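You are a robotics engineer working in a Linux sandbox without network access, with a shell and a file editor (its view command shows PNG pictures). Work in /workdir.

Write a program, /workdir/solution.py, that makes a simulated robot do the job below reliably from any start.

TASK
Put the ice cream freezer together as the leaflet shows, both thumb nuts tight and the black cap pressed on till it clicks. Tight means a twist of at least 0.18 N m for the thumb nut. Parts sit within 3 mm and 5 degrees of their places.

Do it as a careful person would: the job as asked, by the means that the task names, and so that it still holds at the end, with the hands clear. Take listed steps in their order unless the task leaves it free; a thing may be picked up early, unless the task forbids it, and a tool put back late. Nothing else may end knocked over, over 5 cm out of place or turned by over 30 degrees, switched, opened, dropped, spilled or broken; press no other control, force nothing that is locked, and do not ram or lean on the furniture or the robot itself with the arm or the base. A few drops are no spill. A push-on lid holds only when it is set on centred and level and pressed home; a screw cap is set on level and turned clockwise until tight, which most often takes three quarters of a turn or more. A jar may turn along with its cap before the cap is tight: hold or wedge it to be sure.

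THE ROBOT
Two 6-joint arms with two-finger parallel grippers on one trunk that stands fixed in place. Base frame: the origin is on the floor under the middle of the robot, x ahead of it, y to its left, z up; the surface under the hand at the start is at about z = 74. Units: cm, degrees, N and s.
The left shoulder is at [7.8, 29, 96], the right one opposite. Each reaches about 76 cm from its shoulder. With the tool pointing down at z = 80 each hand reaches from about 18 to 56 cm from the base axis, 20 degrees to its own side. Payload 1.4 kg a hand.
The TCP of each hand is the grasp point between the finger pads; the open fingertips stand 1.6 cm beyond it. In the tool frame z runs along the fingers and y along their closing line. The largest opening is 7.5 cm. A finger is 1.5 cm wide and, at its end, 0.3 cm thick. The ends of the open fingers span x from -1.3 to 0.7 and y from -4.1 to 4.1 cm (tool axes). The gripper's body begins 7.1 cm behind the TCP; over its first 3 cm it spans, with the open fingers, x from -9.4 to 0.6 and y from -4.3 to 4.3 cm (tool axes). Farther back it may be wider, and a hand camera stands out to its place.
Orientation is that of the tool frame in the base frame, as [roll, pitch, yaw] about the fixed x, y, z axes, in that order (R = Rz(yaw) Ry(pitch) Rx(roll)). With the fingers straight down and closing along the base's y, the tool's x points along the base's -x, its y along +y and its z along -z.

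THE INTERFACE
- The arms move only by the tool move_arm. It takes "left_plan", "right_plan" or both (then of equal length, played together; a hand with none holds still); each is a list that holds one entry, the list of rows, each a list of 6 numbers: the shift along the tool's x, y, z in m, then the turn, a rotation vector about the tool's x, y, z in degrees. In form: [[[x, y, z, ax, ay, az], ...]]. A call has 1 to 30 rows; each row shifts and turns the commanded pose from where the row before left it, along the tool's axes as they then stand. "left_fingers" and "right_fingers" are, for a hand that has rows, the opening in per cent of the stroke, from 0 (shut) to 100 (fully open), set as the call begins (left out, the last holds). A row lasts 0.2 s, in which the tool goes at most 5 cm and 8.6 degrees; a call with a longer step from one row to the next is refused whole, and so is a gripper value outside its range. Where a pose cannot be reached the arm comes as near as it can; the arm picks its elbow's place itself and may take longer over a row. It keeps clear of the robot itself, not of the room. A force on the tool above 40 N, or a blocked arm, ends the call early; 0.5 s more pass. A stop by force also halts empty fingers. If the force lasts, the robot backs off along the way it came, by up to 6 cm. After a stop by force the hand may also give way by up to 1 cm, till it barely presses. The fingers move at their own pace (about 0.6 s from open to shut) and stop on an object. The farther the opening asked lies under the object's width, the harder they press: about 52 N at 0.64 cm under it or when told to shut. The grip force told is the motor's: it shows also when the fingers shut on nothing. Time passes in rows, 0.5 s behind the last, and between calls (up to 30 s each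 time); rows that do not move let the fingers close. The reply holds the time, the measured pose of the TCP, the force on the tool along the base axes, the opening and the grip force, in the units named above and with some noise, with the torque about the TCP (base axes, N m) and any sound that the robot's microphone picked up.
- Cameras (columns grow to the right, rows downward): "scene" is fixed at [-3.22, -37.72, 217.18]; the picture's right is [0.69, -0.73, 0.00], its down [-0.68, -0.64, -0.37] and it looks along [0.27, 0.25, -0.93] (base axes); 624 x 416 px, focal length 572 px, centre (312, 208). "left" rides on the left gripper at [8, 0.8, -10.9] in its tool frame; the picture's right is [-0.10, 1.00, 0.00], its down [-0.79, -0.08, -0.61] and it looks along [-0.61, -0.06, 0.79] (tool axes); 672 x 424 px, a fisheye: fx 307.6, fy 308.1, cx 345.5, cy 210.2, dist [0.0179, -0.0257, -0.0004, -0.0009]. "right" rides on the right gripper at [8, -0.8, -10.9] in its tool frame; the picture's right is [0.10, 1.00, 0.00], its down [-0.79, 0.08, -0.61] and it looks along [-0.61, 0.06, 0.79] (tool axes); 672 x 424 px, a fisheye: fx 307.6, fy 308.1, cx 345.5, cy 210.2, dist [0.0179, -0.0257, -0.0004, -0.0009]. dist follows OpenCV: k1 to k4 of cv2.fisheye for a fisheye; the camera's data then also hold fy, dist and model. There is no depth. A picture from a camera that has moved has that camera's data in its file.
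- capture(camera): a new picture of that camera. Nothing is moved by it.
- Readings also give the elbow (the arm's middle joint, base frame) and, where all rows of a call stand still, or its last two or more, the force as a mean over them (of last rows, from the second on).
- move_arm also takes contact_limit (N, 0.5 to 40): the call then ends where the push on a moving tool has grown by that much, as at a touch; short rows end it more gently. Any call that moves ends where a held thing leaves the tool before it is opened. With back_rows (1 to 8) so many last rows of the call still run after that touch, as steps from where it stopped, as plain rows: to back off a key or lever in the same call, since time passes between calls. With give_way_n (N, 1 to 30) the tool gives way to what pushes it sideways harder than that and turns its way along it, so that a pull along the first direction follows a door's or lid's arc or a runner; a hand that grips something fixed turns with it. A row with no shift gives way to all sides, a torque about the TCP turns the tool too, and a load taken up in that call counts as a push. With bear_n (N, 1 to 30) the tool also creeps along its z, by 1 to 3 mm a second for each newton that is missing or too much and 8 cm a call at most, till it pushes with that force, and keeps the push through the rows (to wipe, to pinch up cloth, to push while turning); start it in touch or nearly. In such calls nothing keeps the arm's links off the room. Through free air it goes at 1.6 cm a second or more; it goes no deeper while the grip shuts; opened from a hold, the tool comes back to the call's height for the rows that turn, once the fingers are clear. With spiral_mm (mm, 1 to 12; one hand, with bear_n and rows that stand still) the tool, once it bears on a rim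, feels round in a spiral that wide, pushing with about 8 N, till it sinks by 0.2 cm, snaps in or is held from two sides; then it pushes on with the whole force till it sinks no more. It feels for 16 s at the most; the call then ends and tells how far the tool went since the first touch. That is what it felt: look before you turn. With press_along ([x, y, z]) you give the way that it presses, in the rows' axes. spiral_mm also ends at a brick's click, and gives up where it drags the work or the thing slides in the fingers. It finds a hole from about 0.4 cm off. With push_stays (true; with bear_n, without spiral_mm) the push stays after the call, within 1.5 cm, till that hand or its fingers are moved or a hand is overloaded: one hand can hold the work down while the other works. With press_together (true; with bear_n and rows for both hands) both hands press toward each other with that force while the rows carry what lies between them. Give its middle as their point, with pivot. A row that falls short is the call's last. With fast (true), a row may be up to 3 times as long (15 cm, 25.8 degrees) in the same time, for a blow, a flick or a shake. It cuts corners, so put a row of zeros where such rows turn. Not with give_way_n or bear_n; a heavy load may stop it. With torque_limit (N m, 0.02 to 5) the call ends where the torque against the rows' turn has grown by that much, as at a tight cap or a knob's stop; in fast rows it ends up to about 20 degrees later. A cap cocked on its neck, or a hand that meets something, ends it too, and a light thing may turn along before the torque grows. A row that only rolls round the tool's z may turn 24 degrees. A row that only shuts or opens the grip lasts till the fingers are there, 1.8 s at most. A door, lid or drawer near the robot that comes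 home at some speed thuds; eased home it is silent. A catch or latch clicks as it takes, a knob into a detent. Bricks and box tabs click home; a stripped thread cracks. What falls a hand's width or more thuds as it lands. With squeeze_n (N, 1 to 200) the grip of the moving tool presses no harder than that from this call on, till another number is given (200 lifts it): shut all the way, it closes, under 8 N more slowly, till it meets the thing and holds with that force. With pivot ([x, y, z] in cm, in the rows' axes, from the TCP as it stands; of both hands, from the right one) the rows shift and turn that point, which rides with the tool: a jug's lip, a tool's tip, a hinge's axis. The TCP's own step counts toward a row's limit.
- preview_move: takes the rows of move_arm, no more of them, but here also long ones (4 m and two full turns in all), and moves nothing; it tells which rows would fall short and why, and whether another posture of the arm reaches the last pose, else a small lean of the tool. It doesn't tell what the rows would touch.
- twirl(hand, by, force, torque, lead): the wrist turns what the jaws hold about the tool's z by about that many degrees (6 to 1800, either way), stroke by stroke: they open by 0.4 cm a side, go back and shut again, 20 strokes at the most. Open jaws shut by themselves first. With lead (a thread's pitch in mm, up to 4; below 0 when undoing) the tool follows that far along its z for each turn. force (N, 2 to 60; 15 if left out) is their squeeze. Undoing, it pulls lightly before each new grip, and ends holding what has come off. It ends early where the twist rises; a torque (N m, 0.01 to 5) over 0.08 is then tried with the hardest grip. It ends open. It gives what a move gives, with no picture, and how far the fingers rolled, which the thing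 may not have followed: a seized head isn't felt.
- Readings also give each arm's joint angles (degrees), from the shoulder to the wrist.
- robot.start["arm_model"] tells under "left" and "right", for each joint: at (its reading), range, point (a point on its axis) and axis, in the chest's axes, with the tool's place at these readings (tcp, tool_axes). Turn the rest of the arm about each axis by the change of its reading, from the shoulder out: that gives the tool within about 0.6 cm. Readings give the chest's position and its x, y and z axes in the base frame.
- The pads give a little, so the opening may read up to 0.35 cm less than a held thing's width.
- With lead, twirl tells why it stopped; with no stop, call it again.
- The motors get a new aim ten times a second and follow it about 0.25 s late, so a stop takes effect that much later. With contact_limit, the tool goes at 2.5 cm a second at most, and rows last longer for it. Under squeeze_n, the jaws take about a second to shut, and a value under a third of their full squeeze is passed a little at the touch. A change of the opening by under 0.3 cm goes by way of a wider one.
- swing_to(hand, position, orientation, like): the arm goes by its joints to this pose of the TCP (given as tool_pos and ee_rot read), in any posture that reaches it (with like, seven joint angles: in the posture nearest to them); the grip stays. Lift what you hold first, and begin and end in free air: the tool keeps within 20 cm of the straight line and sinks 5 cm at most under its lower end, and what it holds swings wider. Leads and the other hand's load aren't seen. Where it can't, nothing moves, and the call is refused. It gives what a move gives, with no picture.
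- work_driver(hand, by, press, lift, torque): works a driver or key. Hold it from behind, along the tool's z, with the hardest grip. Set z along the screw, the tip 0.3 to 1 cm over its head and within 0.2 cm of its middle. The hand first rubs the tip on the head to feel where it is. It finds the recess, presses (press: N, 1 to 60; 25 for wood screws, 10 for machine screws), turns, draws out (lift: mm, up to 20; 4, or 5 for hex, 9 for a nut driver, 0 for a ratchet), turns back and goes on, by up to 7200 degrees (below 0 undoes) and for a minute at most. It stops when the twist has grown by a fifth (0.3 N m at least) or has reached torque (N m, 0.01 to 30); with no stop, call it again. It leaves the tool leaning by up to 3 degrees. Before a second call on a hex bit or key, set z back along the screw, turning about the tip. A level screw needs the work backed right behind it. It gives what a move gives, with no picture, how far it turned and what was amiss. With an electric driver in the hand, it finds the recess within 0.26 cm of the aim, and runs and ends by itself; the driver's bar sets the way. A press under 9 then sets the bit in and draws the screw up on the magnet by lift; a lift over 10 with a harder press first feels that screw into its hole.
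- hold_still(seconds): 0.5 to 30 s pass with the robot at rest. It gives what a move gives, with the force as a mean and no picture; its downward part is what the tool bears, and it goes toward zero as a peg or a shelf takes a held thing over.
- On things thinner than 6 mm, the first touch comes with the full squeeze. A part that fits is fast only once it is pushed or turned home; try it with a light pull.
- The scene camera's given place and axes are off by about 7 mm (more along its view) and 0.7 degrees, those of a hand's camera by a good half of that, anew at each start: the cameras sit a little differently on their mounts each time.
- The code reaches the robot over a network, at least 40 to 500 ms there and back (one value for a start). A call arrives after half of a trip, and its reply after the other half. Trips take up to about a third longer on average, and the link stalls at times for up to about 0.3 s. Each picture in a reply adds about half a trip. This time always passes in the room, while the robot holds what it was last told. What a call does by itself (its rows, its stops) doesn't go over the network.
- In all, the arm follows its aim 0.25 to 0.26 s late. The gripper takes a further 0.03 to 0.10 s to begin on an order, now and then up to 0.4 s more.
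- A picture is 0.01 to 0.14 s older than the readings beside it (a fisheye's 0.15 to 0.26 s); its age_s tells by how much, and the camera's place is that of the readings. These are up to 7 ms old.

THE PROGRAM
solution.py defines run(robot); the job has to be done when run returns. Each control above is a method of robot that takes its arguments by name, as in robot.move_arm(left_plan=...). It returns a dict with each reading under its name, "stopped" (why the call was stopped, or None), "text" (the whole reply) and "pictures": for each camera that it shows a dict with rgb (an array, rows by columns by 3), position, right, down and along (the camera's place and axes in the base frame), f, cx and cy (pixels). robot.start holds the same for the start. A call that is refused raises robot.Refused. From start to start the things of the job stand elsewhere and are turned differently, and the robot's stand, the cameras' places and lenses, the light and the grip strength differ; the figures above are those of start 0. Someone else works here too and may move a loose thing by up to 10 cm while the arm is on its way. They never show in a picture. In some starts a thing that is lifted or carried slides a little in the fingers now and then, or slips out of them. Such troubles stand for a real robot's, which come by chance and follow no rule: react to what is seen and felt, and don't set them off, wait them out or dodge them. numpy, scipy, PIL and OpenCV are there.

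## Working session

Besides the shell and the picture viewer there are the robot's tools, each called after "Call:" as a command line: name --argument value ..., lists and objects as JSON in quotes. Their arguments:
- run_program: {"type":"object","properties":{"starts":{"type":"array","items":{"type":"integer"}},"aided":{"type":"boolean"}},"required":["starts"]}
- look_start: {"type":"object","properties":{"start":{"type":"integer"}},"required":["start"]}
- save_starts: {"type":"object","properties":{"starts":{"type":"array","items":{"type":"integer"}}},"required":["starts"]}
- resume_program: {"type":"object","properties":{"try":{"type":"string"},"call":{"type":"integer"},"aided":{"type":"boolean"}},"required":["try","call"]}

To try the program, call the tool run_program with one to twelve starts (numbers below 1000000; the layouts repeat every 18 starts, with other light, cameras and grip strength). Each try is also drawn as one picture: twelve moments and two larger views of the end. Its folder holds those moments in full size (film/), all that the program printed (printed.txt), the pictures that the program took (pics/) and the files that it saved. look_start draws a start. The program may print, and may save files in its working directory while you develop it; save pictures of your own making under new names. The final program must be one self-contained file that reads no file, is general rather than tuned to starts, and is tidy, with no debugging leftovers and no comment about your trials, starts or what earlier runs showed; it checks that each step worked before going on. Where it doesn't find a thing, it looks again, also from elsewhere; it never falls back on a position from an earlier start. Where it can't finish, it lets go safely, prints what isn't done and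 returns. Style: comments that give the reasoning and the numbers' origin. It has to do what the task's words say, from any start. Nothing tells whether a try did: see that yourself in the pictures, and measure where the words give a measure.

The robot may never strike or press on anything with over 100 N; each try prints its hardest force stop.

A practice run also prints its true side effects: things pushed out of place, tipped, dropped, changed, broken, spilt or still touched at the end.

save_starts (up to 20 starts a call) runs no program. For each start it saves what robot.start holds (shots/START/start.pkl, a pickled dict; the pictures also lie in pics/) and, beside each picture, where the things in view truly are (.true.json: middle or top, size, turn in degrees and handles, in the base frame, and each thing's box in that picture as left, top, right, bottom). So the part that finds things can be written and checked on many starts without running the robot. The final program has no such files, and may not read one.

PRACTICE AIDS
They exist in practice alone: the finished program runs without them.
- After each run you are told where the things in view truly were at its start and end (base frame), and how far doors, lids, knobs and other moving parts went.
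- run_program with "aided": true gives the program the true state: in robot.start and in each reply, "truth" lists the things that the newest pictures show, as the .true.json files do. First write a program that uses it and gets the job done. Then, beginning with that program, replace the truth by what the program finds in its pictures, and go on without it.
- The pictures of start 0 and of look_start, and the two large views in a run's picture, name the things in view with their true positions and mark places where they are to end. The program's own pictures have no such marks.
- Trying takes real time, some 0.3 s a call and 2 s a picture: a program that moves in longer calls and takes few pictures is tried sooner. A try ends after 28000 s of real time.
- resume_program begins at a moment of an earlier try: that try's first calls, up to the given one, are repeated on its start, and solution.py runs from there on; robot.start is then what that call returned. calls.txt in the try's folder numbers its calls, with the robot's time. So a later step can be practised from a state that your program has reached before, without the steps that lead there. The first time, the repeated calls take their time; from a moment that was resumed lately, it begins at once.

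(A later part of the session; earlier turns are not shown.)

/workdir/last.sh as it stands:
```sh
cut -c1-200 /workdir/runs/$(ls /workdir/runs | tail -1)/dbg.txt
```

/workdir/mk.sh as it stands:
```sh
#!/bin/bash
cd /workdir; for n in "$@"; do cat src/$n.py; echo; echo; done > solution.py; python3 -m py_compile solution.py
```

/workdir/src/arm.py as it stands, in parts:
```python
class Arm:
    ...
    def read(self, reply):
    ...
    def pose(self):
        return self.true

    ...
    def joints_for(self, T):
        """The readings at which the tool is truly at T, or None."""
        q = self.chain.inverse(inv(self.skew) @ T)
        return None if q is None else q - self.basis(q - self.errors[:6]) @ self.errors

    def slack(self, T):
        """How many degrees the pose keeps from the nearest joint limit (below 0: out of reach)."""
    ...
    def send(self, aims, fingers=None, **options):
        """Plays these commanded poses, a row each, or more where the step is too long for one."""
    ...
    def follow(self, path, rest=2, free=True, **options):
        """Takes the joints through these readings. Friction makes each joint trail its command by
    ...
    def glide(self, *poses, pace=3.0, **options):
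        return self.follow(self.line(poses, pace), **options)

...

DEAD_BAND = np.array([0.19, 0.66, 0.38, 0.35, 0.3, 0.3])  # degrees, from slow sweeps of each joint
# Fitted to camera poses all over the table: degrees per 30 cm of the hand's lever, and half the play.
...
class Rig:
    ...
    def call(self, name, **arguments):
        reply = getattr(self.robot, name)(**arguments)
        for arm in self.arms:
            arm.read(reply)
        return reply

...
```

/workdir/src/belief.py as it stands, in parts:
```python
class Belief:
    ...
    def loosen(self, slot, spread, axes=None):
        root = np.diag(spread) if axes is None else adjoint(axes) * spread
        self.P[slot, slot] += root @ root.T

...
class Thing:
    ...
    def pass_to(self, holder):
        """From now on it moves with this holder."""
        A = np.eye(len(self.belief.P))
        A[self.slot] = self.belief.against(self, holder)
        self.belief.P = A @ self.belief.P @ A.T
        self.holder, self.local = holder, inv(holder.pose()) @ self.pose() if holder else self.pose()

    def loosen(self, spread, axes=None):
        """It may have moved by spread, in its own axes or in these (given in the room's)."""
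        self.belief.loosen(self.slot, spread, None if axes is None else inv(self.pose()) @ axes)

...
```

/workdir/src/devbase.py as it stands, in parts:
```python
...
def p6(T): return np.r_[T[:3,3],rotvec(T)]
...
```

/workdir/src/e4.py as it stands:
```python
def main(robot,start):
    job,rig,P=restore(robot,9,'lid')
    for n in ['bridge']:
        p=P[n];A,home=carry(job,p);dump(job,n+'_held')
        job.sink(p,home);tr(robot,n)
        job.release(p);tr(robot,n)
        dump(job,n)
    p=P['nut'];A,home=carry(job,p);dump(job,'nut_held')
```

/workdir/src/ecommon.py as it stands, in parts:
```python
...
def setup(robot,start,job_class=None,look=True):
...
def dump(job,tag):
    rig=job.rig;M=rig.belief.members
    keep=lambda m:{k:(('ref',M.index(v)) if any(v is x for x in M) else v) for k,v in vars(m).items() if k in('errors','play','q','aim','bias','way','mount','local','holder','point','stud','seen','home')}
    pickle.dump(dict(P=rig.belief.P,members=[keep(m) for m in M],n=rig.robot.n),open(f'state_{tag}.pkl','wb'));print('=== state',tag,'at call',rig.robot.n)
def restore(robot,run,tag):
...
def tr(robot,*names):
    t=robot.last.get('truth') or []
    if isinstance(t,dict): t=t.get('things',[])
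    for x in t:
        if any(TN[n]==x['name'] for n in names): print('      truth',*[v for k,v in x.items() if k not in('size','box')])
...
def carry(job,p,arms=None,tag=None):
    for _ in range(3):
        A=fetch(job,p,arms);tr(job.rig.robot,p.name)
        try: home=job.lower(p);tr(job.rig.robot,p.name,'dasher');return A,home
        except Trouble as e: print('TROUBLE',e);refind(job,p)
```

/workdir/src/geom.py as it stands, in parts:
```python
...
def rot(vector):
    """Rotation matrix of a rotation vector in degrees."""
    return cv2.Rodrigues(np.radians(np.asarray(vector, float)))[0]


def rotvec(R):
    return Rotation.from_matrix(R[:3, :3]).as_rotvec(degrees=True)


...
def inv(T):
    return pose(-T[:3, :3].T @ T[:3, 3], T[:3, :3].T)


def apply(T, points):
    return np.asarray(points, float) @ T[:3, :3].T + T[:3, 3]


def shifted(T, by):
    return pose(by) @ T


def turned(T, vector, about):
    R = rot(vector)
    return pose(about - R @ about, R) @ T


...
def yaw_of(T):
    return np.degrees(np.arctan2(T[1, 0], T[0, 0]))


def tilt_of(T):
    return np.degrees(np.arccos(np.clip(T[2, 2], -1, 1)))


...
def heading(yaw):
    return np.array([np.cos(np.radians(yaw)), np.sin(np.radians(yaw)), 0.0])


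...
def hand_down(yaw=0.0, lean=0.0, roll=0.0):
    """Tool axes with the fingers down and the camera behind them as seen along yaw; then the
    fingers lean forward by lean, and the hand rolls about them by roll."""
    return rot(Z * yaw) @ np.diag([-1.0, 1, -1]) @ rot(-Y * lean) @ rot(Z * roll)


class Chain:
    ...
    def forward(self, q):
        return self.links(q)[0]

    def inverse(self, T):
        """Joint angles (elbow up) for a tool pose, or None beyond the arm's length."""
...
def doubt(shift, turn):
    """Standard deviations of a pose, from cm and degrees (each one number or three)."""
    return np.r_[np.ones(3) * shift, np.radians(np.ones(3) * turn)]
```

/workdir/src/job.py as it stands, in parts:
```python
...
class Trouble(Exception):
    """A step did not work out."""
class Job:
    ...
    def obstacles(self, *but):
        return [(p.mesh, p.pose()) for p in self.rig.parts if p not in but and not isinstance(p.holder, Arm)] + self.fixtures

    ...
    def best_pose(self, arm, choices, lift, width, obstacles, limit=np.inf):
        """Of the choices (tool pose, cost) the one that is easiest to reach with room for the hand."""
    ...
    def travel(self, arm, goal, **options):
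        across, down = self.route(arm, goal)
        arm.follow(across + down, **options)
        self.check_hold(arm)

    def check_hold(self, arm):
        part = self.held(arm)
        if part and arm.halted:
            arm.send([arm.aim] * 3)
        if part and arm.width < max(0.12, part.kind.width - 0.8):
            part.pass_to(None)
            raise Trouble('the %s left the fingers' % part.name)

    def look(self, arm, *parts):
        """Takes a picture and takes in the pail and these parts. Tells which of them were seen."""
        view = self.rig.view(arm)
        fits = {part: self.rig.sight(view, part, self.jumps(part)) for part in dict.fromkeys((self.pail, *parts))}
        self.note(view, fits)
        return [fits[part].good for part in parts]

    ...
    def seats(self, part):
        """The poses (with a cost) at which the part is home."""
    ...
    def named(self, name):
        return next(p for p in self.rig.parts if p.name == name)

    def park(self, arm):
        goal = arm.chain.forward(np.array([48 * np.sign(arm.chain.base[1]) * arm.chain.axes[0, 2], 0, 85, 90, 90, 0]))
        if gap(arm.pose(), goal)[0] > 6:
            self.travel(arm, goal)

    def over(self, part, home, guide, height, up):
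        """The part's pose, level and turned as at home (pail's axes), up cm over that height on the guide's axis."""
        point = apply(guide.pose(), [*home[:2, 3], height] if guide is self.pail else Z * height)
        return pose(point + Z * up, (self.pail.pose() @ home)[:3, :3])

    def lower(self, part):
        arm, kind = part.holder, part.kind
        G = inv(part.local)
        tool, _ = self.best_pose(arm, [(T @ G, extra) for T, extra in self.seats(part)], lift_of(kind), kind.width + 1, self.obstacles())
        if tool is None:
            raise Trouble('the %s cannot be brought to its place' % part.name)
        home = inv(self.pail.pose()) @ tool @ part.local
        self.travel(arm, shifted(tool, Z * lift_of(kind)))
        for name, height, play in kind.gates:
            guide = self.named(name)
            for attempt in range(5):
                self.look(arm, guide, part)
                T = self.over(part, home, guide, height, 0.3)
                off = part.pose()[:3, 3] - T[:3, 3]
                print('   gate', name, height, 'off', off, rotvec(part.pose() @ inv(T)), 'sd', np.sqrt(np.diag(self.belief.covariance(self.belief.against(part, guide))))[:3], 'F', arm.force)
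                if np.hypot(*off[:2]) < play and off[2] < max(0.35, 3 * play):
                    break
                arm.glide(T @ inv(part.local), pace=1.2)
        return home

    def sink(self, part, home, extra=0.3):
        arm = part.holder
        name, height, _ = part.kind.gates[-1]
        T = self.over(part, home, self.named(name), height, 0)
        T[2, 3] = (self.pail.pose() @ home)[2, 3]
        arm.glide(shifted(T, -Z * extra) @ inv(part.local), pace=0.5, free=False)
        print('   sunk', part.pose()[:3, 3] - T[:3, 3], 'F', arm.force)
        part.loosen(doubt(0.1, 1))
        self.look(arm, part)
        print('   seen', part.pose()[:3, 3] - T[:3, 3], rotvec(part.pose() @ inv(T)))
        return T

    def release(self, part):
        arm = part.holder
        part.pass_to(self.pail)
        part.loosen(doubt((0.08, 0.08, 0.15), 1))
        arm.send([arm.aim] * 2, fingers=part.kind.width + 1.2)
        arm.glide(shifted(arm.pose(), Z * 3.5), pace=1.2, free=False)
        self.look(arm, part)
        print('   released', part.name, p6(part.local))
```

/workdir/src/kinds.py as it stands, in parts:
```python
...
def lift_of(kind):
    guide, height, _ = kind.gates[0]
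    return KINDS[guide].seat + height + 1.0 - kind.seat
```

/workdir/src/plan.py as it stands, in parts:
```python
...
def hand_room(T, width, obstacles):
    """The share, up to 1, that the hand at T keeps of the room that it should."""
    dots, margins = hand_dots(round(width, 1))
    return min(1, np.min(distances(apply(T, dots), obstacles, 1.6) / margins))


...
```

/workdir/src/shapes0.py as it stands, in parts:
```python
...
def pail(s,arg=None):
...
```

View /workdir/v/a.png

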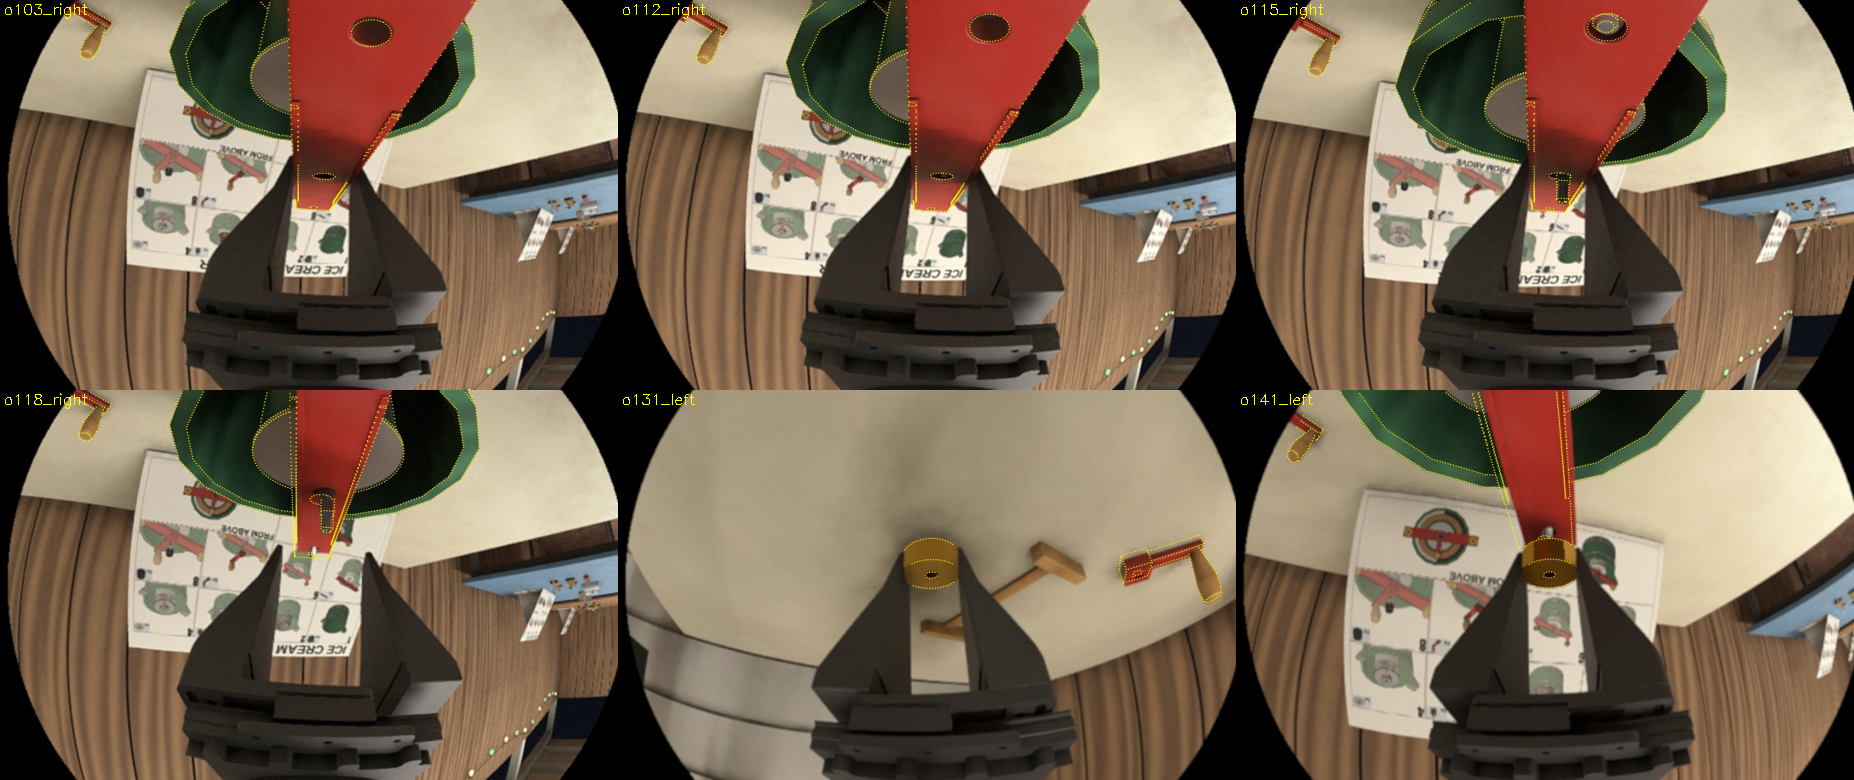

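```bash
cd /workdir && cat > src/e6.py <<'E'
def main(robot,start):
    job,rig,P=setup(robot,start);A=rig.left
    job.park(rig.right)
    job.travel(A,pose([52,18,96],hand_down(-15,24)))
    c=A.chain.inverse(A.aim);q0=A.q.copy()
    for js in ([1],[2],[0,3,4,5]):
        out=[]
        for d in [.15]*14+[-.15]*22+[.15]*8:
            c[js]+=d;A.send([A.chain.forward(c)]);out.append(np.r_[c[js]-q0[js],A.q[js]-q0[js],(A.q-q0)[1:4]])
        out=np.array(out)
        for i,j in enumerate(js):
            print('joint',j+1);print(' cmd',out[:,i]);print(' dq ',np.diff(out[:,len(js)+i],prepend=out[0,len(js)+i]));print(' w  ',out[:,i]-out[:,len(js)+i])
        print('others',out[-1,-3:],out[:,-3:].std(0))
    r=rig.call('hold_still',seconds=5);print(A.q-q0)
    r=rig.call('hold_still',seconds=10);print(A.q-q0)
E
./mk.sh geom vis belief parts arm plan kinds job devbase ecommon e6
```

```text
(no output)
```

Call:
run_program --starts '[2]' --aided true

```text
start 2: the program ran to its end; ended at 175 s after 136 calls; force stops 0; side effects: none; picture: runs/011_start2/film.png
truly, at the start (base frame, cm): freezer pail middle [45.0, 15.7, 81.9], turned 29.0 degrees; cream canister middle [48.0, 35.3, 79.6], turned -105.0 degrees; dasher middle [34.2, 34.9, 81.9], turned -85.0 degrees; canister lid middle [45.0, 51.9, 75.2], turned -102.0 degrees; bridge middle [50.8, -18.1, 75.7], turned -92.0 degrees; crank middle [59.0, -6.1, 76.5], turned 59.0 degrees; thumb nut middle [43.0, -13.9, 74.7], turned 65.0 degrees; thumb nut middle [35.9, -1.3, 74.7], turned -130.0 degrees; crank cap middle [43.7, -20.4, 74.9], turned -126.0 degrees; bridge rest middle [50.8, -18.1, 74.6], turned -92.0 degrees
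truly, at the end (base frame, cm): freezer pail middle [45.0, 15.7, 81.9], turned 29.0 degrees; cream canister middle [48.0, 35.3, 79.6], turned -105.0 degrees; dasher middle [34.2, 34.9, 81.9], turned -85.0 degrees; canister lid middle [45.0, 51.9, 75.2], turned -102.0 degrees; bridge middle [50.8, -18.1, 75.7], turned -92.0 degrees; crank middle [59.0, -6.1, 76.5], turned 59.0 degrees; thumb nut middle [43.0, -13.9, 74.7], turned 65.0 degrees; thumb nut middle [35.9, -1.3, 74.7], turned -130.0 degrees; crank cap middle [43.7, -20.4, 74.9], turned -126.0 degrees; leaflet middle [76.4, 24.7, 87.3], turned -86.0 degrees; bridge rest middle [50.8, -18.1, 74.6], turned -92.0 degrees
```

```bash
cd /workdir && ./last.sh | tail -n +3 | tr -s ' '
```

```text
joint 2
 cmd [ 0.51 0.66 0.81 0.96 1.11 1.26 1.41 1.56 1.71 1.86 2.01 2.16 2.31 2.46 2.31 2.16 2.01 1.86 1.71 1.56 1.41 1.26 1.11 0.96 0.81 0.66 0.51 0.36 0.21 0.06 -0.09
 -0.24 -0.39 -0.54 -0.69 -0.84 -0.69 -0.54 -0.39 -0.24 -0.09 0.06 0.21 0.36]
 dq [ 0. 0.03 -0.04 0.17 0.02 0.19 0.44 0.1 0.04 0.03 0.01 0.04 0.54 0.16 -0. 0.03 0.08 -0.02 -0.11 0.01 0.05 -0.02 -0.03 0.09 -0.17 -0.08 0.01 -0.32 0.08 -0.27 -0.03
 -0.38 -0. -0.15 -0.03 -0.26 -0.03 -0.04 0.04 -0.1 0.01 -0.01 -0.02 0.01]
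 w [ 0.42 0.55 0.74 0.72 0.85 0.81 0.52 0.57 0.68 0.81 0.95 1.06 0.67 0.67 0.52 0.34 0.11 -0.02 -0.07 -0.23 -0.43 -0.56 -0.68 -0.92 -0.89 -0.97 -1.12 -0.95 -1.18 -1.06 -1.18
 -0.96 -1.1 -1.1 -1.22 -1.11 -0.92 -0.74 -0.62 -0.38 -0.23 -0.07 0.1 0.23]
others [ 0.13 0.29 -0.62] [0.68 0.25 0.15]
joint 3
 cmd [ 0.04 0.19 0.34 0.49 0.64 0.79 0.94 1.09 1.24 1.39 1.54 1.69 1.84 1.99 1.84 1.69 1.54 1.39 1.24 1.09 0.94 0.79 0.64 0.49 0.34 0.19 0.04 -0.11 -0.26 -0.41 -0.56
 -0.71 -0.86 -1.01 -1.16 -1.31 -1.16 -1.01 -0.86 -0.71 -0.56 -0.41 -0.26 -0.11]
 dq [ 0. -0.01 0.57 -0.07 0. 0.21 0.01 -0.01 0.03 0.5 0.13 0.43 -0.02 0.09 -0.02 -0.13 -0.03 -0.16 0.08 -0.03 -0.41 -0.04 -0.04 -0.51 0.06 -0.42 -0.05 -0.13 0.03 -0.5 -0.05
 -0.11 -0.11 -0.16 -0.32 -0.16 0.1 -0.02 0.16 0.3 0.15 -0.04 0.59 0.07]
 w [-0.21 -0.05 -0.47 -0.26 -0.11 -0.16 -0.02 0.14 0.26 -0.09 -0.06 -0.35 -0.17 -0.12 -0.24 -0.26 -0.38 -0.38 -0.61 -0.72 -0.46 -0.57 -0.68 -0.32 -0.53 -0.26 -0.36 -0.38 -0.56 -0.21 -0.31
 -0.35 -0.39 -0.38 -0.21 -0.2 -0.15 0.02 0.01 -0.14 -0.14 0.05 -0.39 -0.31]
others [ 0.19 0.19 -0.97] [0.05 0.99 0.21]
joint 1
 cmd [ 0.01 0.16 0.31 0.46 0.61 0.76 0.91 1.06 1.21 1.36 1.51 1.66 1.81 1.96 1.81 1.66 1.51 1.36 1.21 1.06 0.91 0.76 0.61 0.46 0.31 0.16 0.01 -0.14 -0.29 -0.44 -0.59
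 -0.74 -0.89 -1.04 -1.19 -1.34 -1.19 -1.04 -0.89 -0.74 -0.59 -0.44 -0.29 -0.14]
 dq [ 0. 0.05 0.08 0.15 -0.02 0.22 0.12 0.08 0.22 0.25 0.09 0.11 0.17 0.09 0.01 -0.03 -0.15 -0.08 -0.03 -0.04 -0.2 -0.07 -0.16 -0.12 -0.08 -0.17 -0.21 -0.09 -0.06 -0.26 0.
 -0.34 -0.07 -0.11 -0.18 -0.3 0.17 -0.01 0.05 0.05 0.05 0.19 0.07 0.16]
 w [-0.01 0.09 0.16 0.16 0.34 0.26 0.29 0.36 0.3 0.19 0.26 0.3 0.28 0.34 0.19 0.07 0.07 0. -0.12 -0.23 -0.18 -0.26 -0.25 -0.28 -0.36 -0.33 -0.27 -0.33 -0.42 -0.31 -0.46
 -0.26 -0.34 -0.38 -0.35 -0.2 -0.22 -0.06 0.04 0.13 0.23 0.19 0.27 0.26]
joint 4
 cmd [-0.42 -0.27 -0.12 0.03 0.18 0.33 0.48 0.63 0.78 0.93 1.08 1.23 1.38 1.53 1.38 1.23 1.08 0.93 0.78 0.63 0.48 0.33 0.18 0.03 -0.12 -0.27 -0.42 -0.57 -0.72 -0.87 -1.02
 -1.17 -1.32 -1.47 -1.62 -1.77 -1.62 -1.47 -1.32 -1.17 -1.02 -0.87 -0.72 -0.57]
 dq [ 0. 0.52 -0.02 0.08 0.43 -0. 0.04 0.11 0.03 0.2 0.11 0.25 -0.06 0.09 0.07 0.26 0.13 -0.3 -0.03 -0.02 -0.14 -0.01 -0.19 -0.19 -0.04 -0.03 -0.69 0.08 -0.11 -0.06 0.02
 -0.58 -0.06 -0.01 -0.06 0.09 -0.08 0.05 -0.15 0.05 0.05 0.02 0.04 -0.03]
 w [ 0.55 0.19 0.36 0.43 0.15 0.3 0.41 0.45 0.57 0.52 0.57 0.46 0.67 0.73 0.51 0.09 -0.19 -0.04 -0.16 -0.29 -0.3 -0.44 -0.39 -0.35 -0.46 -0.58 -0.04 -0.28 -0.32 -0.4 -0.58
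 -0.15 -0.23 -0.37 -0.47 -0.71 -0.48 -0.38 -0.07 0.02 0.12 0.25 0.36 0.54]
joint 5
 cmd [-0.25 -0.1 0.05 0.2 0.35 0.5 0.65 0.8 0.95 1.1 1.25 1.4 1.55 1.7 1.55 1.4 1.25 1.1 0.95 0.8 0.65 0.5 0.35 0.2 0.05 -0.1 -0.25 -0.4 -0.55 -0.7 -0.85
 -1. -1.15 -1.3 -1.45 -1.6 -1.45 -1.3 -1.15 -1. -0.85 -0.7 -0.55 -0.4 ]
 dq [ 0. 0.07 0.04 0.02 0.07 0.1 0.05 0.02 0.2 0.56 0.03 0.13 0.03 0.07 -0.04 0.13 -0.12 -0.08 -0.01 -0.02 -0.17 -0.03 -0.06 -0.09 -0.03 -0.13 -0.32 -0.04 -0.03 -0.26 0.
 -0.4 -0.03 -0.05 -0.08 -0.69 0.13 -0.01 -0.02 -0.02 0.02 0.29 0.03 0.08]
 w [-0.03 0.05 0.16 0.29 0.37 0.42 0.51 0.65 0.6 0.18 0.3 0.33 0.45 0.53 0.42 0.15 0.11 0.04 -0.1 -0.23 -0.21 -0.33 -0.42 -0.48 -0.6 -0.61 -0.44 -0.55 -0.67 -0.56 -0.71
 -0.46 -0.57 -0.67 -0.74 -0.19 -0.18 -0.02 0.15 0.32 0.45 0.31 0.43 0.5 ]
joint 6
 cmd [-0.19 -0.04 0.11 0.26 0.41 0.56 0.71 0.86 1.01 1.16 1.31 1.46 1.61 1.76 1.61 1.46 1.31 1.16 1.01 0.86 0.71 0.56 0.41 0.26 0.11 -0.04 -0.19 -0.34 -0.49 -0.64 -0.79
 -0.94 -1.09 -1.24 -1.39 -1.54 -1.39 -1.24 -1.09 -0.94 -0.79 -0.64 -0.49 -0.34]
 dq [ 0. -0.04 0.07 0.04 0.16 0.2 0.11 0.25 0.2 0.14 0.08 0.28 0.06 0.17 -0.08 0.07 -0.05 0.01 -0.02 -0.04 -0.36 -0.06 -0.15 -0.2 -0.07 -0.07 -0.28 -0.08 -0.06 -0.32 0.
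 -0.4 -0.06 -0.09 -0.16 -0.18 0.06 -0.01 -0.04 -0.04 0.04 0.35 0.06 0.14]
 w [ 0.06 0.25 0.33 0.44 0.42 0.37 0.42 0.31 0.27 0.28 0.35 0.22 0.3 0.28 0.21 -0. -0.1 -0.26 -0.39 -0.5 -0.29 -0.37 -0.38 -0.32 -0.41 -0.49 -0.36 -0.42 -0.52 -0.34 -0.49
 -0.25 -0.33 -0.39 -0.38 -0.35 -0.26 -0.1 0.09 0.28 0.39 0.19 0.28 0.28]
others [ 0.21 -0.16 -1.11] [0.05 0.24 0.8 ]
[-0.36 0.24 -0.18 -1.03 -0.89 -0.6 ]
[-0.33 0.23 -0.03 -1.06 -0.93 -0.66]
```

```bash
cd /workdir && sed -i 's/DEAD_BAND = np.array(\[0.19, 0.66, 0.38, 0.35, 0.3, 0.3\])/DEAD_BAND = np.array([0.26, 0.8, 0.35, 0.42, 0.42, 0.35])/' src/arm.py && cat > src/e7.py <<'E'
def rel(job,p,t=''):
    A=job.rig.left;T=inv(job.pail.pose())@p.pose();print(t,'#',job.rig.robot.n,'in pail',T[:3,3],'tilt',round(tilt_of(T),1),'yaw',round(yaw_of(T),1),'F',A.force,A.torque,'w',A.width,A.grip)
def main(robot,start):
    job,rig,P=restore(robot,10,'nut_held');p=P['nut'];A=rig.left
    job.look(A,p);rel(job,p);tr(robot,'nut')
    R=p.pose()[:3,:3];at=lambda z,yaw=0:pose(apply(job.pail.pose(),[p.stud,0,z]),rot(Z*yaw)@rot(Z*yaw_of(pose(R=R))))@inv(p.local)
    for z in (16.2,15.8,15.4,15.0):
        A.glide(at(z),pace=.4,free=False);rel(job,p,z)
    job.look(A,p);rel(job,p);tr(robot,'nut')
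    r=A.send([A.aim]*4,bear_n=6,spiral_mm=3,press_along=(A.reading[:3,:3].T@-Z).tolist());print(r['text'][:900]);rel(job,p,'spiral')
    job.look(A,p);rel(job,p);tr(robot,'nut')
    dump(job,'nut_on')
E
./mk.sh geom vis belief parts arm plan kinds job devbase ecommon e7
```

```text
(no output)
```

Call:
resume_program --try "010_start2" --call 142 --aided true

```text
start 2: the program ran to its end; ended at 279 s after 8 calls; force stops 1, the hardest at 40 N; side effects: churn pail is still touched; picture: runs/012_start2/film.png
truly, at the start (base frame, cm): freezer pail middle [45.0, 15.7, 81.9], turned 29.0 degrees; cream canister middle [48.0, 35.3, 79.6], turned -105.0 degrees; dasher middle [34.2, 34.9, 81.9], turned -85.0 degrees; canister lid middle [45.0, 51.9, 75.2], turned -102.0 degrees; bridge middle [50.8, -18.1, 75.7], turned -92.0 degrees; crank middle [59.0, -6.1, 76.5], turned 59.0 degrees; thumb nut middle [43.0, -13.9, 74.7], turned 65.0 degrees; thumb nut middle [35.9, -1.3, 74.7], turned -130.0 degrees; crank cap middle [43.7, -20.4, 74.9], turned -126.0 degrees; bridge rest middle [50.8, -18.1, 74.6], turned -92.0 degrees
truly, at the end (base frame, cm): freezer pail middle [45.0, 15.7, 81.9], turned 29.0 degrees; cream canister middle [45.0, 15.7, 80.8], turned -134.0 degrees; dasher middle [44.9, 15.5, 83.5], turned -148.0 degrees; canister lid middle [44.9, 15.6, 87.0], turned -152.0 degrees; bridge middle [46.9, 11.5, 87.5], turned -147.0 degrees; crank middle [59.0, -6.1, 76.5], turned 59.0 degrees; thumb nut middle [45.2, -5.7, 74.7], turned 66.0 degrees; thumb nut middle [35.9, -1.3, 74.7], turned -130.0 degrees; crank cap middle [43.7, -20.4, 74.9], turned -126.0 degrees; leaflet middle [76.4, 24.7, 87.3], turned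 -86.0 degrees; bridge rest middle [50.8, -18.1, 74.6], turned -92.0 degrees
```

```bash
cd /workdir && cut -c1-500 runs/012*/dbg.txt
```

```text
  see 143 left pail 243:0.77/2.0, nut!! 64:0.37/2.7J
 # 143 in pail [10.08 -0.1  16.24] tilt 0.3 yaw 120.0 F [ 4.3 -1.3  2. ] [ 0.01  0.08 -0.02] w 0.0 44.0
      truth thumb nut [45.2, -5.7, 74.7] 66.0 0 [74.0, 75.5]
      truth thumb nut [35.9, -1.3, 74.7] -130.0 0 [74.0, 75.5]
   # 144 move_arm None {'stops so far': '1, the hardest at 40 N'}
16.2 # 144 in pail [ 9.99 -0.07 16.2 ] tilt 0.1 yaw 119.7 F [ 7.  -2.2  0.7] [0.   0.04 0.04] w 0.0 43.7
   # 145 move_arm None {'stops so far': '1, the hardest at 40 N'}
15.8 # 145 in pail [10.1  -0.1  15.99] tilt 0.5 yaw 119.9 F [ 5.6 -1.3  0.6] [-0.02  0.07 -0.04] w 0.0 43.4
   # 146 move_arm None {'stops so far': '1, the hardest at 40 N'}
15.4 # 146 in pail [10.12 -0.02 15.42] tilt 0.5 yaw 120.0 F [-1.1  0.   0.3] [0.   0.03 0.  ] w 0.0 43.7
   # 147 move_arm None {'stops so far': '1, the hardest at 40 N'}
15.0 # 147 in pail [10.21 -0.15 15.41] tilt 0.7 yaw 120.0 F [ 0.8 -1.   4.7] [ 0.06  0.04 -0.05] w 0.0 44.0
  see 148 left pail 260:0.78/0.8, nut!! 57:0.37/2.0J
 # 148 in pail [10.2  -0.15 15.44] tilt 0.7 yaw 120.0 F [ 0.8 -1.   4.7] [ 0.06  0.04 -0.05] w 0.0 44.0
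      truth thumb nut [45.2, -5.7, 74.7] 66.0 0 [74.0, 75.5]
      truth thumb nut [35.9, -1.3, 74.7] -130.0 0 [74.0, 75.5]
   # 149 move_arm None {'the left tool went since the first touch': [0.0, -0.03, -0.01], 'stops so far': '1, the hardest at 40 N'}
time: 278.0
left_tool_pos: [53.7, 20.18, 91.74]
left_ee_rot: [-172.8, 23.0, -146.4]
left_contact_force: [-9.9, 1.0, 6.8]
left_mean force: [-2.93, -0.15, 9.41]
left_ft_torque: [0.01, 0.05, -0.06]
left_gripper_width: 0.0
left_gripper_force: 43.8
left_joint angles: [11.9, 36.4, 0.0, 71.4, 50.7, 100.9, 42.0]
left_elbow: [23.31, 26.32, 117.29]
right_tool_pos: [5.03, -40.42, 104.4]
right_ee_rot: [-175.8, 20.7, 118.7]
right_contact_force: [-0.2, -0.6, 0.3]
right_mean force: [0.67, -0.82, 0.91]
right_ft_torque: [-0.05, 0.0, -0.06]
right_gripper_width: 4.26
right_gripper_force: 0.1
right_joint angles: [-95.0, -42.4, 0.0, 115.3, 87.5, 82.3, -31.6]
right_elbow: [7.39, -14.3, 115.5]
left joints allow a turn about the tool's z of: [160.0, -70.0]
the left tool went since the first touch: [0.0, -0.03, -0.01]
chest position: [-0.03, -0.0, 96.0]
chest axes: [[1.0, 0.0, 0.0002], [0.0, 1.0, 0.0001], [-0.00
spiral # 149 in pail [10.24 -0.14 15.19] tilt 1.6 yaw 119.7 F [-9.9  1.   6.8] [ 0.01  0.05 -0.06] w 0.0 43.8
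  see 150 left pail 264:0.79/3.7, nut!! 55:0.21/3.0J
 # 150 in pail [10.18 -0.22 15.43] tilt 1.8 yaw 119.6 F [-9.9  1.   6.8] [ 0.01  0.05 -0.06] w 0.0 43.8
      truth thumb nut [45.2, -5.7, 74.7] 66.0 0 [74.0, 75.5]
      truth thumb nut [35.9, -1.3, 74.7] -130.0 0 [74.0, 75.5]
=== state nut_on at call 150
```

```bash
cd /workdir && python3 - <<'E'
s=open('src/job.py').read()
a=s.index("    def lower(");
s=s[:a]+'''    def lower(self, part):
        arm, kind = part.holder, part.kind
        G = inv(part.local)
        tool, _ = self.best_pose(arm, [(T @ G, extra) for T, extra in self.seats(part)], lift_of(kind), kind.width + 1, self.obstacles())
        if tool is None:
            raise Trouble('the %s cannot be brought to its place' % part.name)
        home = inv(self.pail.pose()) @ tool @ part.local
        self.travel(arm, shifted(tool, Z * lift_of(kind)))
        for name, height, play in kind.gates:
            self.align(part, home, self.named(name), height, play)
        return home

    def align(self, part, home, guide, height, play):
        """Brings the part in line with the guide, just over that height on it."""
        arm = part.holder
        for attempt in range(5):
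            self.look(arm, guide, part)
            T = self.over(part, home, guide, height, 0.35)
            off = part.pose()[:3, 3] - T[:3, 3]
            print('   gate', guide.name, height, 'off', off, rotvec(part.pose() @ inv(T)), 'F', arm.force)
            if np.hypot(*off[:2]) < play + 0.02 * attempt and off[2] < max(0.4, 3 * play) or attempt == 4:
                break
            arm.glide(T @ inv(part.local), pace=1.2)
            self.check_hold(arm)

    def above(self, part, home):
        return (inv(self.pail.pose()) @ part.pose())[2, 3] - home[2, 3]

    def sink(self, part, home, within=0.2):
        arm = part.holder
        name, height, _ = part.kind.gates[-1]
        for attempt in range(3):
            T = self.over(part, home, self.named(name), height, 0)
            T[2, 3] = max((self.pail.pose() @ home)[2, 3] - 0.4, part.pose()[2, 3] - 1.5 if part.name != 'dasher' else 0)
            tool = T @ inv(part.local)
            if attempt:
                turns = np.linspace(0, 1, 21)[1:]
                arm.glide(*[shifted(tool, heading(720 * t) * 0.2 * attempt * min(1, 2 * t + 0.3)) for t in turns], tool, pace=0.6, free=False)
            else:
                arm.glide(tool, pace=0.5, free=False)
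            print('   sunk', attempt, self.above(part, home), 'F', arm.force)
            self.look(arm, part)
            print('   seen', p6(inv(self.pail.pose()) @ part.pose())[:3], tilt_of(part.pose()))
            if self.above(part, home) < within:
                break

    def release(self, part):
        arm = part.holder
        part.pass_to(self.pail)
        part.loosen(doubt((0.08, 0.08, 0.15), 1))
        arm.send([arm.aim] * 2, fingers=part.kind.width + 1.2)
        arm.glide(shifted(arm.pose(), Z * 3.5), pace=1.2, free=False)
        self.look(arm, part)
        print('   released', part.name, p6(part.local))

    def span(self, arm, T, about, width, obstacles, way):
        """How far the tool can be turned from T about the upright through that point, in the way given."""
        for angle in range(10, 210, 10):
            U = turned(T, Z * way * angle, about)
            if arm.slack(U) < 5 or abs(arm.joints_for(U)[4] - 90) > 60 or hand_room(U, width, obstacles) < 0.7:
                break
        return angle - 10

    def twist(self, arm, T, about, angle, step=8, drop=0.0, **options):
        count = int(np.ceil(abs(angle) / step))
        poses = [shifted(turned(T, Z * angle * (i + 1) / count, about), -Z * drop * (i + 1) / count) for i in range(count)]
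        return arm.follow([arm.joints_for(U) for U in poses], **options)
'''
open('src/job.py','w').write(s)
s=open('src/ecommon.py').read()
s+='''
def rel(job,A,p,t=''):
    T=inv(job.pail.pose())@p.pose();print(t,'#',job.rig.robot.n,'in pail',T[:3,3],'tilt',round(tilt_of(T),1),'yaw',round(yaw_of(T),1),'F',A.force,A.torque,'w',A.width,A.grip)
'''
open('src/ecommon.py','w').write(s)
open('src/e4.py','w').write('''def main(robot,start):
    job,rig,P=setup(robot,start)
    for n in ['canister','dasher','lid','bridge']:
        p=P[n];A,home=carry(job,p);dump(job,n+'_held')
        job.sink(p,home);tr(robot,n)
        job.release(p);tr(robot,n)
        dump(job,n)
    p=P['nut'];A,home=carry(job,p);dump(job,'nut_held')
    job.sink(p,home,0.65);tr(robot,'nut');dump(job,'nut_on')
''')
E
./mk.sh geom vis belief parts arm plan kinds job devbase ecommon e4
```

```text
(no output)
```

Call:
run_program --starts '[0,3]' --aided true

```text
start 0: the program ran to its end; ended at 202 s after 127 calls; force stops 0; side effects: none; picture: runs/013_start0/film.png
truly, at the start (base frame, cm): freezer pail middle [46.3, 11.6, 81.9], turned -19.0 degrees; cream canister middle [33.4, 32.9, 79.6], turned 140.0 degrees; dasher middle [24.9, 17.4, 81.9], turned -90.0 degrees; canister lid middle [61.6, 40.3, 75.2], turned -155.0 degrees; bridge middle [48.3, -21.7, 75.7], turned -93.0 degrees; crank middle [39.3, -26.4, 76.5], turned -144.0 degrees; thumb nut middle [55.3, -10.7, 74.7], turned -108.0 degrees; thumb nut middle [35.4, -19.1, 74.7], turned 13.0 degrees; crank cap middle [23.7, -8.7, 74.9], turned 112.0 degrees; bridge rest middle [48.3, -21.7, 74.6], turned -93.0 degrees
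truly, at the end (base frame, cm): freezer pail middle [46.3, 11.6, 81.9], turned -19.0 degrees; cream canister middle [46.2, 11.7, 80.8], turned 101.0 degrees; dasher middle [46.2, 11.6, 83.5], turned -19.0 degrees; canister lid middle [46.2, 11.6, 87.0], turned 177.0 degrees; bridge middle [46.4, 11.6, 88.8], turned -19.0 degrees; crank middle [39.3, -26.4, 76.5], turned -144.0 degrees; thumb nut middle [55.2, -13.8, 74.7], turned 122.0 degrees; crank cap middle [23.7, -8.7, 74.9], turned 112.0 degrees; bridge rest middle [48.3, -21.7, 74.6], turned -93.0 degrees; leaflet middle [72.6, 1.1, 87.3], turned -89.0 degrees
Traceback (most recent call last):
  File "solution.py", line 1271, in run
    try: main(rec,start_no())
         ~~~~^^^^^^^^^^^^^^^^
  File "solution.py", line 1311, in main
    p=P['nut'];A,home=carry(job,p);dump(job,'nut_held')
                      ~~~~~^^^^^^^
  File "solution.py", line 1297, in carry
    try: home=job.lower(p);tr(job.rig.robot,p.name,'dasher');return A,home
              ~~~~~~~~~^^^
  File "solution.py", line 1097, in lower
    tool, _ = self.best_pose(arm, [(T @ G, extra) for T, extra in self.seats(part)], lift_of(kind), kind.width + 1, self.obstacles())
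              ~~~~~~~~~~~~~~^^^^^^^^^^^^^^^^^^^^^^^^^^^^^^^^^^^^^^^^^^^^^^^^^^^^^^^^^^^^^^^^^^^^^^^^^^^^^^^^^^^^^^^^^^^^^^^^^^^^^^^^^
  File "solution.py", line 945, in best_pose
    for cost, i in sorted((extra + self.strain(arm, T, lift), i) for i, (T, extra) in enumerate(choices)):
                   ~~~~~~^^^^^^^^^^^^^^^^^^^^^^^^^^^^^^^^^^^^^^^^^^^^^^^^^^^^^^^^^^^^^^^^^^^^^^^^^^^^^^^^
  File "solution.py", line 945, in <genexpr>
    for cost, i in sorted((extra + self.strain(arm, T, lift), i) for i, (T, extra) in enumerate(choices)):
                                   ~~~~~~~~~~~^^^^^^^^^^^^^^
  File "solution.py", line 934, in strain
    slack = arm.slack(T)
            ^^^^^^^^^
AttributeError: 'NoneType' object has no attribute 'slack'

start 3: the program ran to its end; ended at 198 s after 135 calls; force stops 0; side effects: churn nut0 is still touched; picture: runs/013_start3/film.png
truly, at the start (base frame, cm): freezer pail middle [43.9, 1.1, 81.9], turned -94.0 degrees; cream canister middle [56.1, 28.6, 79.6], turned -137.0 degrees; dasher middle [23.8, 7.9, 81.9], turned -62.0 degrees; canister lid middle [38.4, 35.2, 75.2], turned -92.0 degrees; bridge middle [35.6, -30.2, 75.7], turned -111.0 degrees; crank middle [24.2, -8.9, 76.5], turned -97.0 degrees; thumb nut middle [54.6, -28.7, 74.7], turned -109.0 degrees; thumb nut middle [30.9, -7.7, 74.7], turned 133.0 degrees; crank cap middle [23.5, -24.9, 74.9], turned -177.0 degrees; bridge rest middle [35.6, -30.2, 74.6], turned -111.0 degrees
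truly, at the end (base frame, cm): freezer pail middle [43.9, 1.1, 81.9], turned -94.0 degrees; cream canister middle [44.0, 1.1, 80.8], turned -171.0 degrees; dasher middle [44.1, 1.1, 83.5], turned -93.0 degrees; canister lid middle [44.1, 1.1, 87.0], turned -146.0 degrees; bridge middle [44.0, 1.1, 88.8], turned -94.0 degrees; crank middle [24.2, -8.9, 76.5], turned -97.0 degrees; thumb nut middle [43.4, -9.2, 90.7], turned -18.0 degrees; thumb nut middle [30.9, -7.7, 74.7], turned 133.0 degrees; crank cap middle [23.5, -24.9, 74.9], turned -177.0 degrees; bridge rest middle [35.6, -30.2, 74.6], turned -111.0 degrees; leaflet middle [73.1, -11.4, 87.3], turned -88.0 degrees
```

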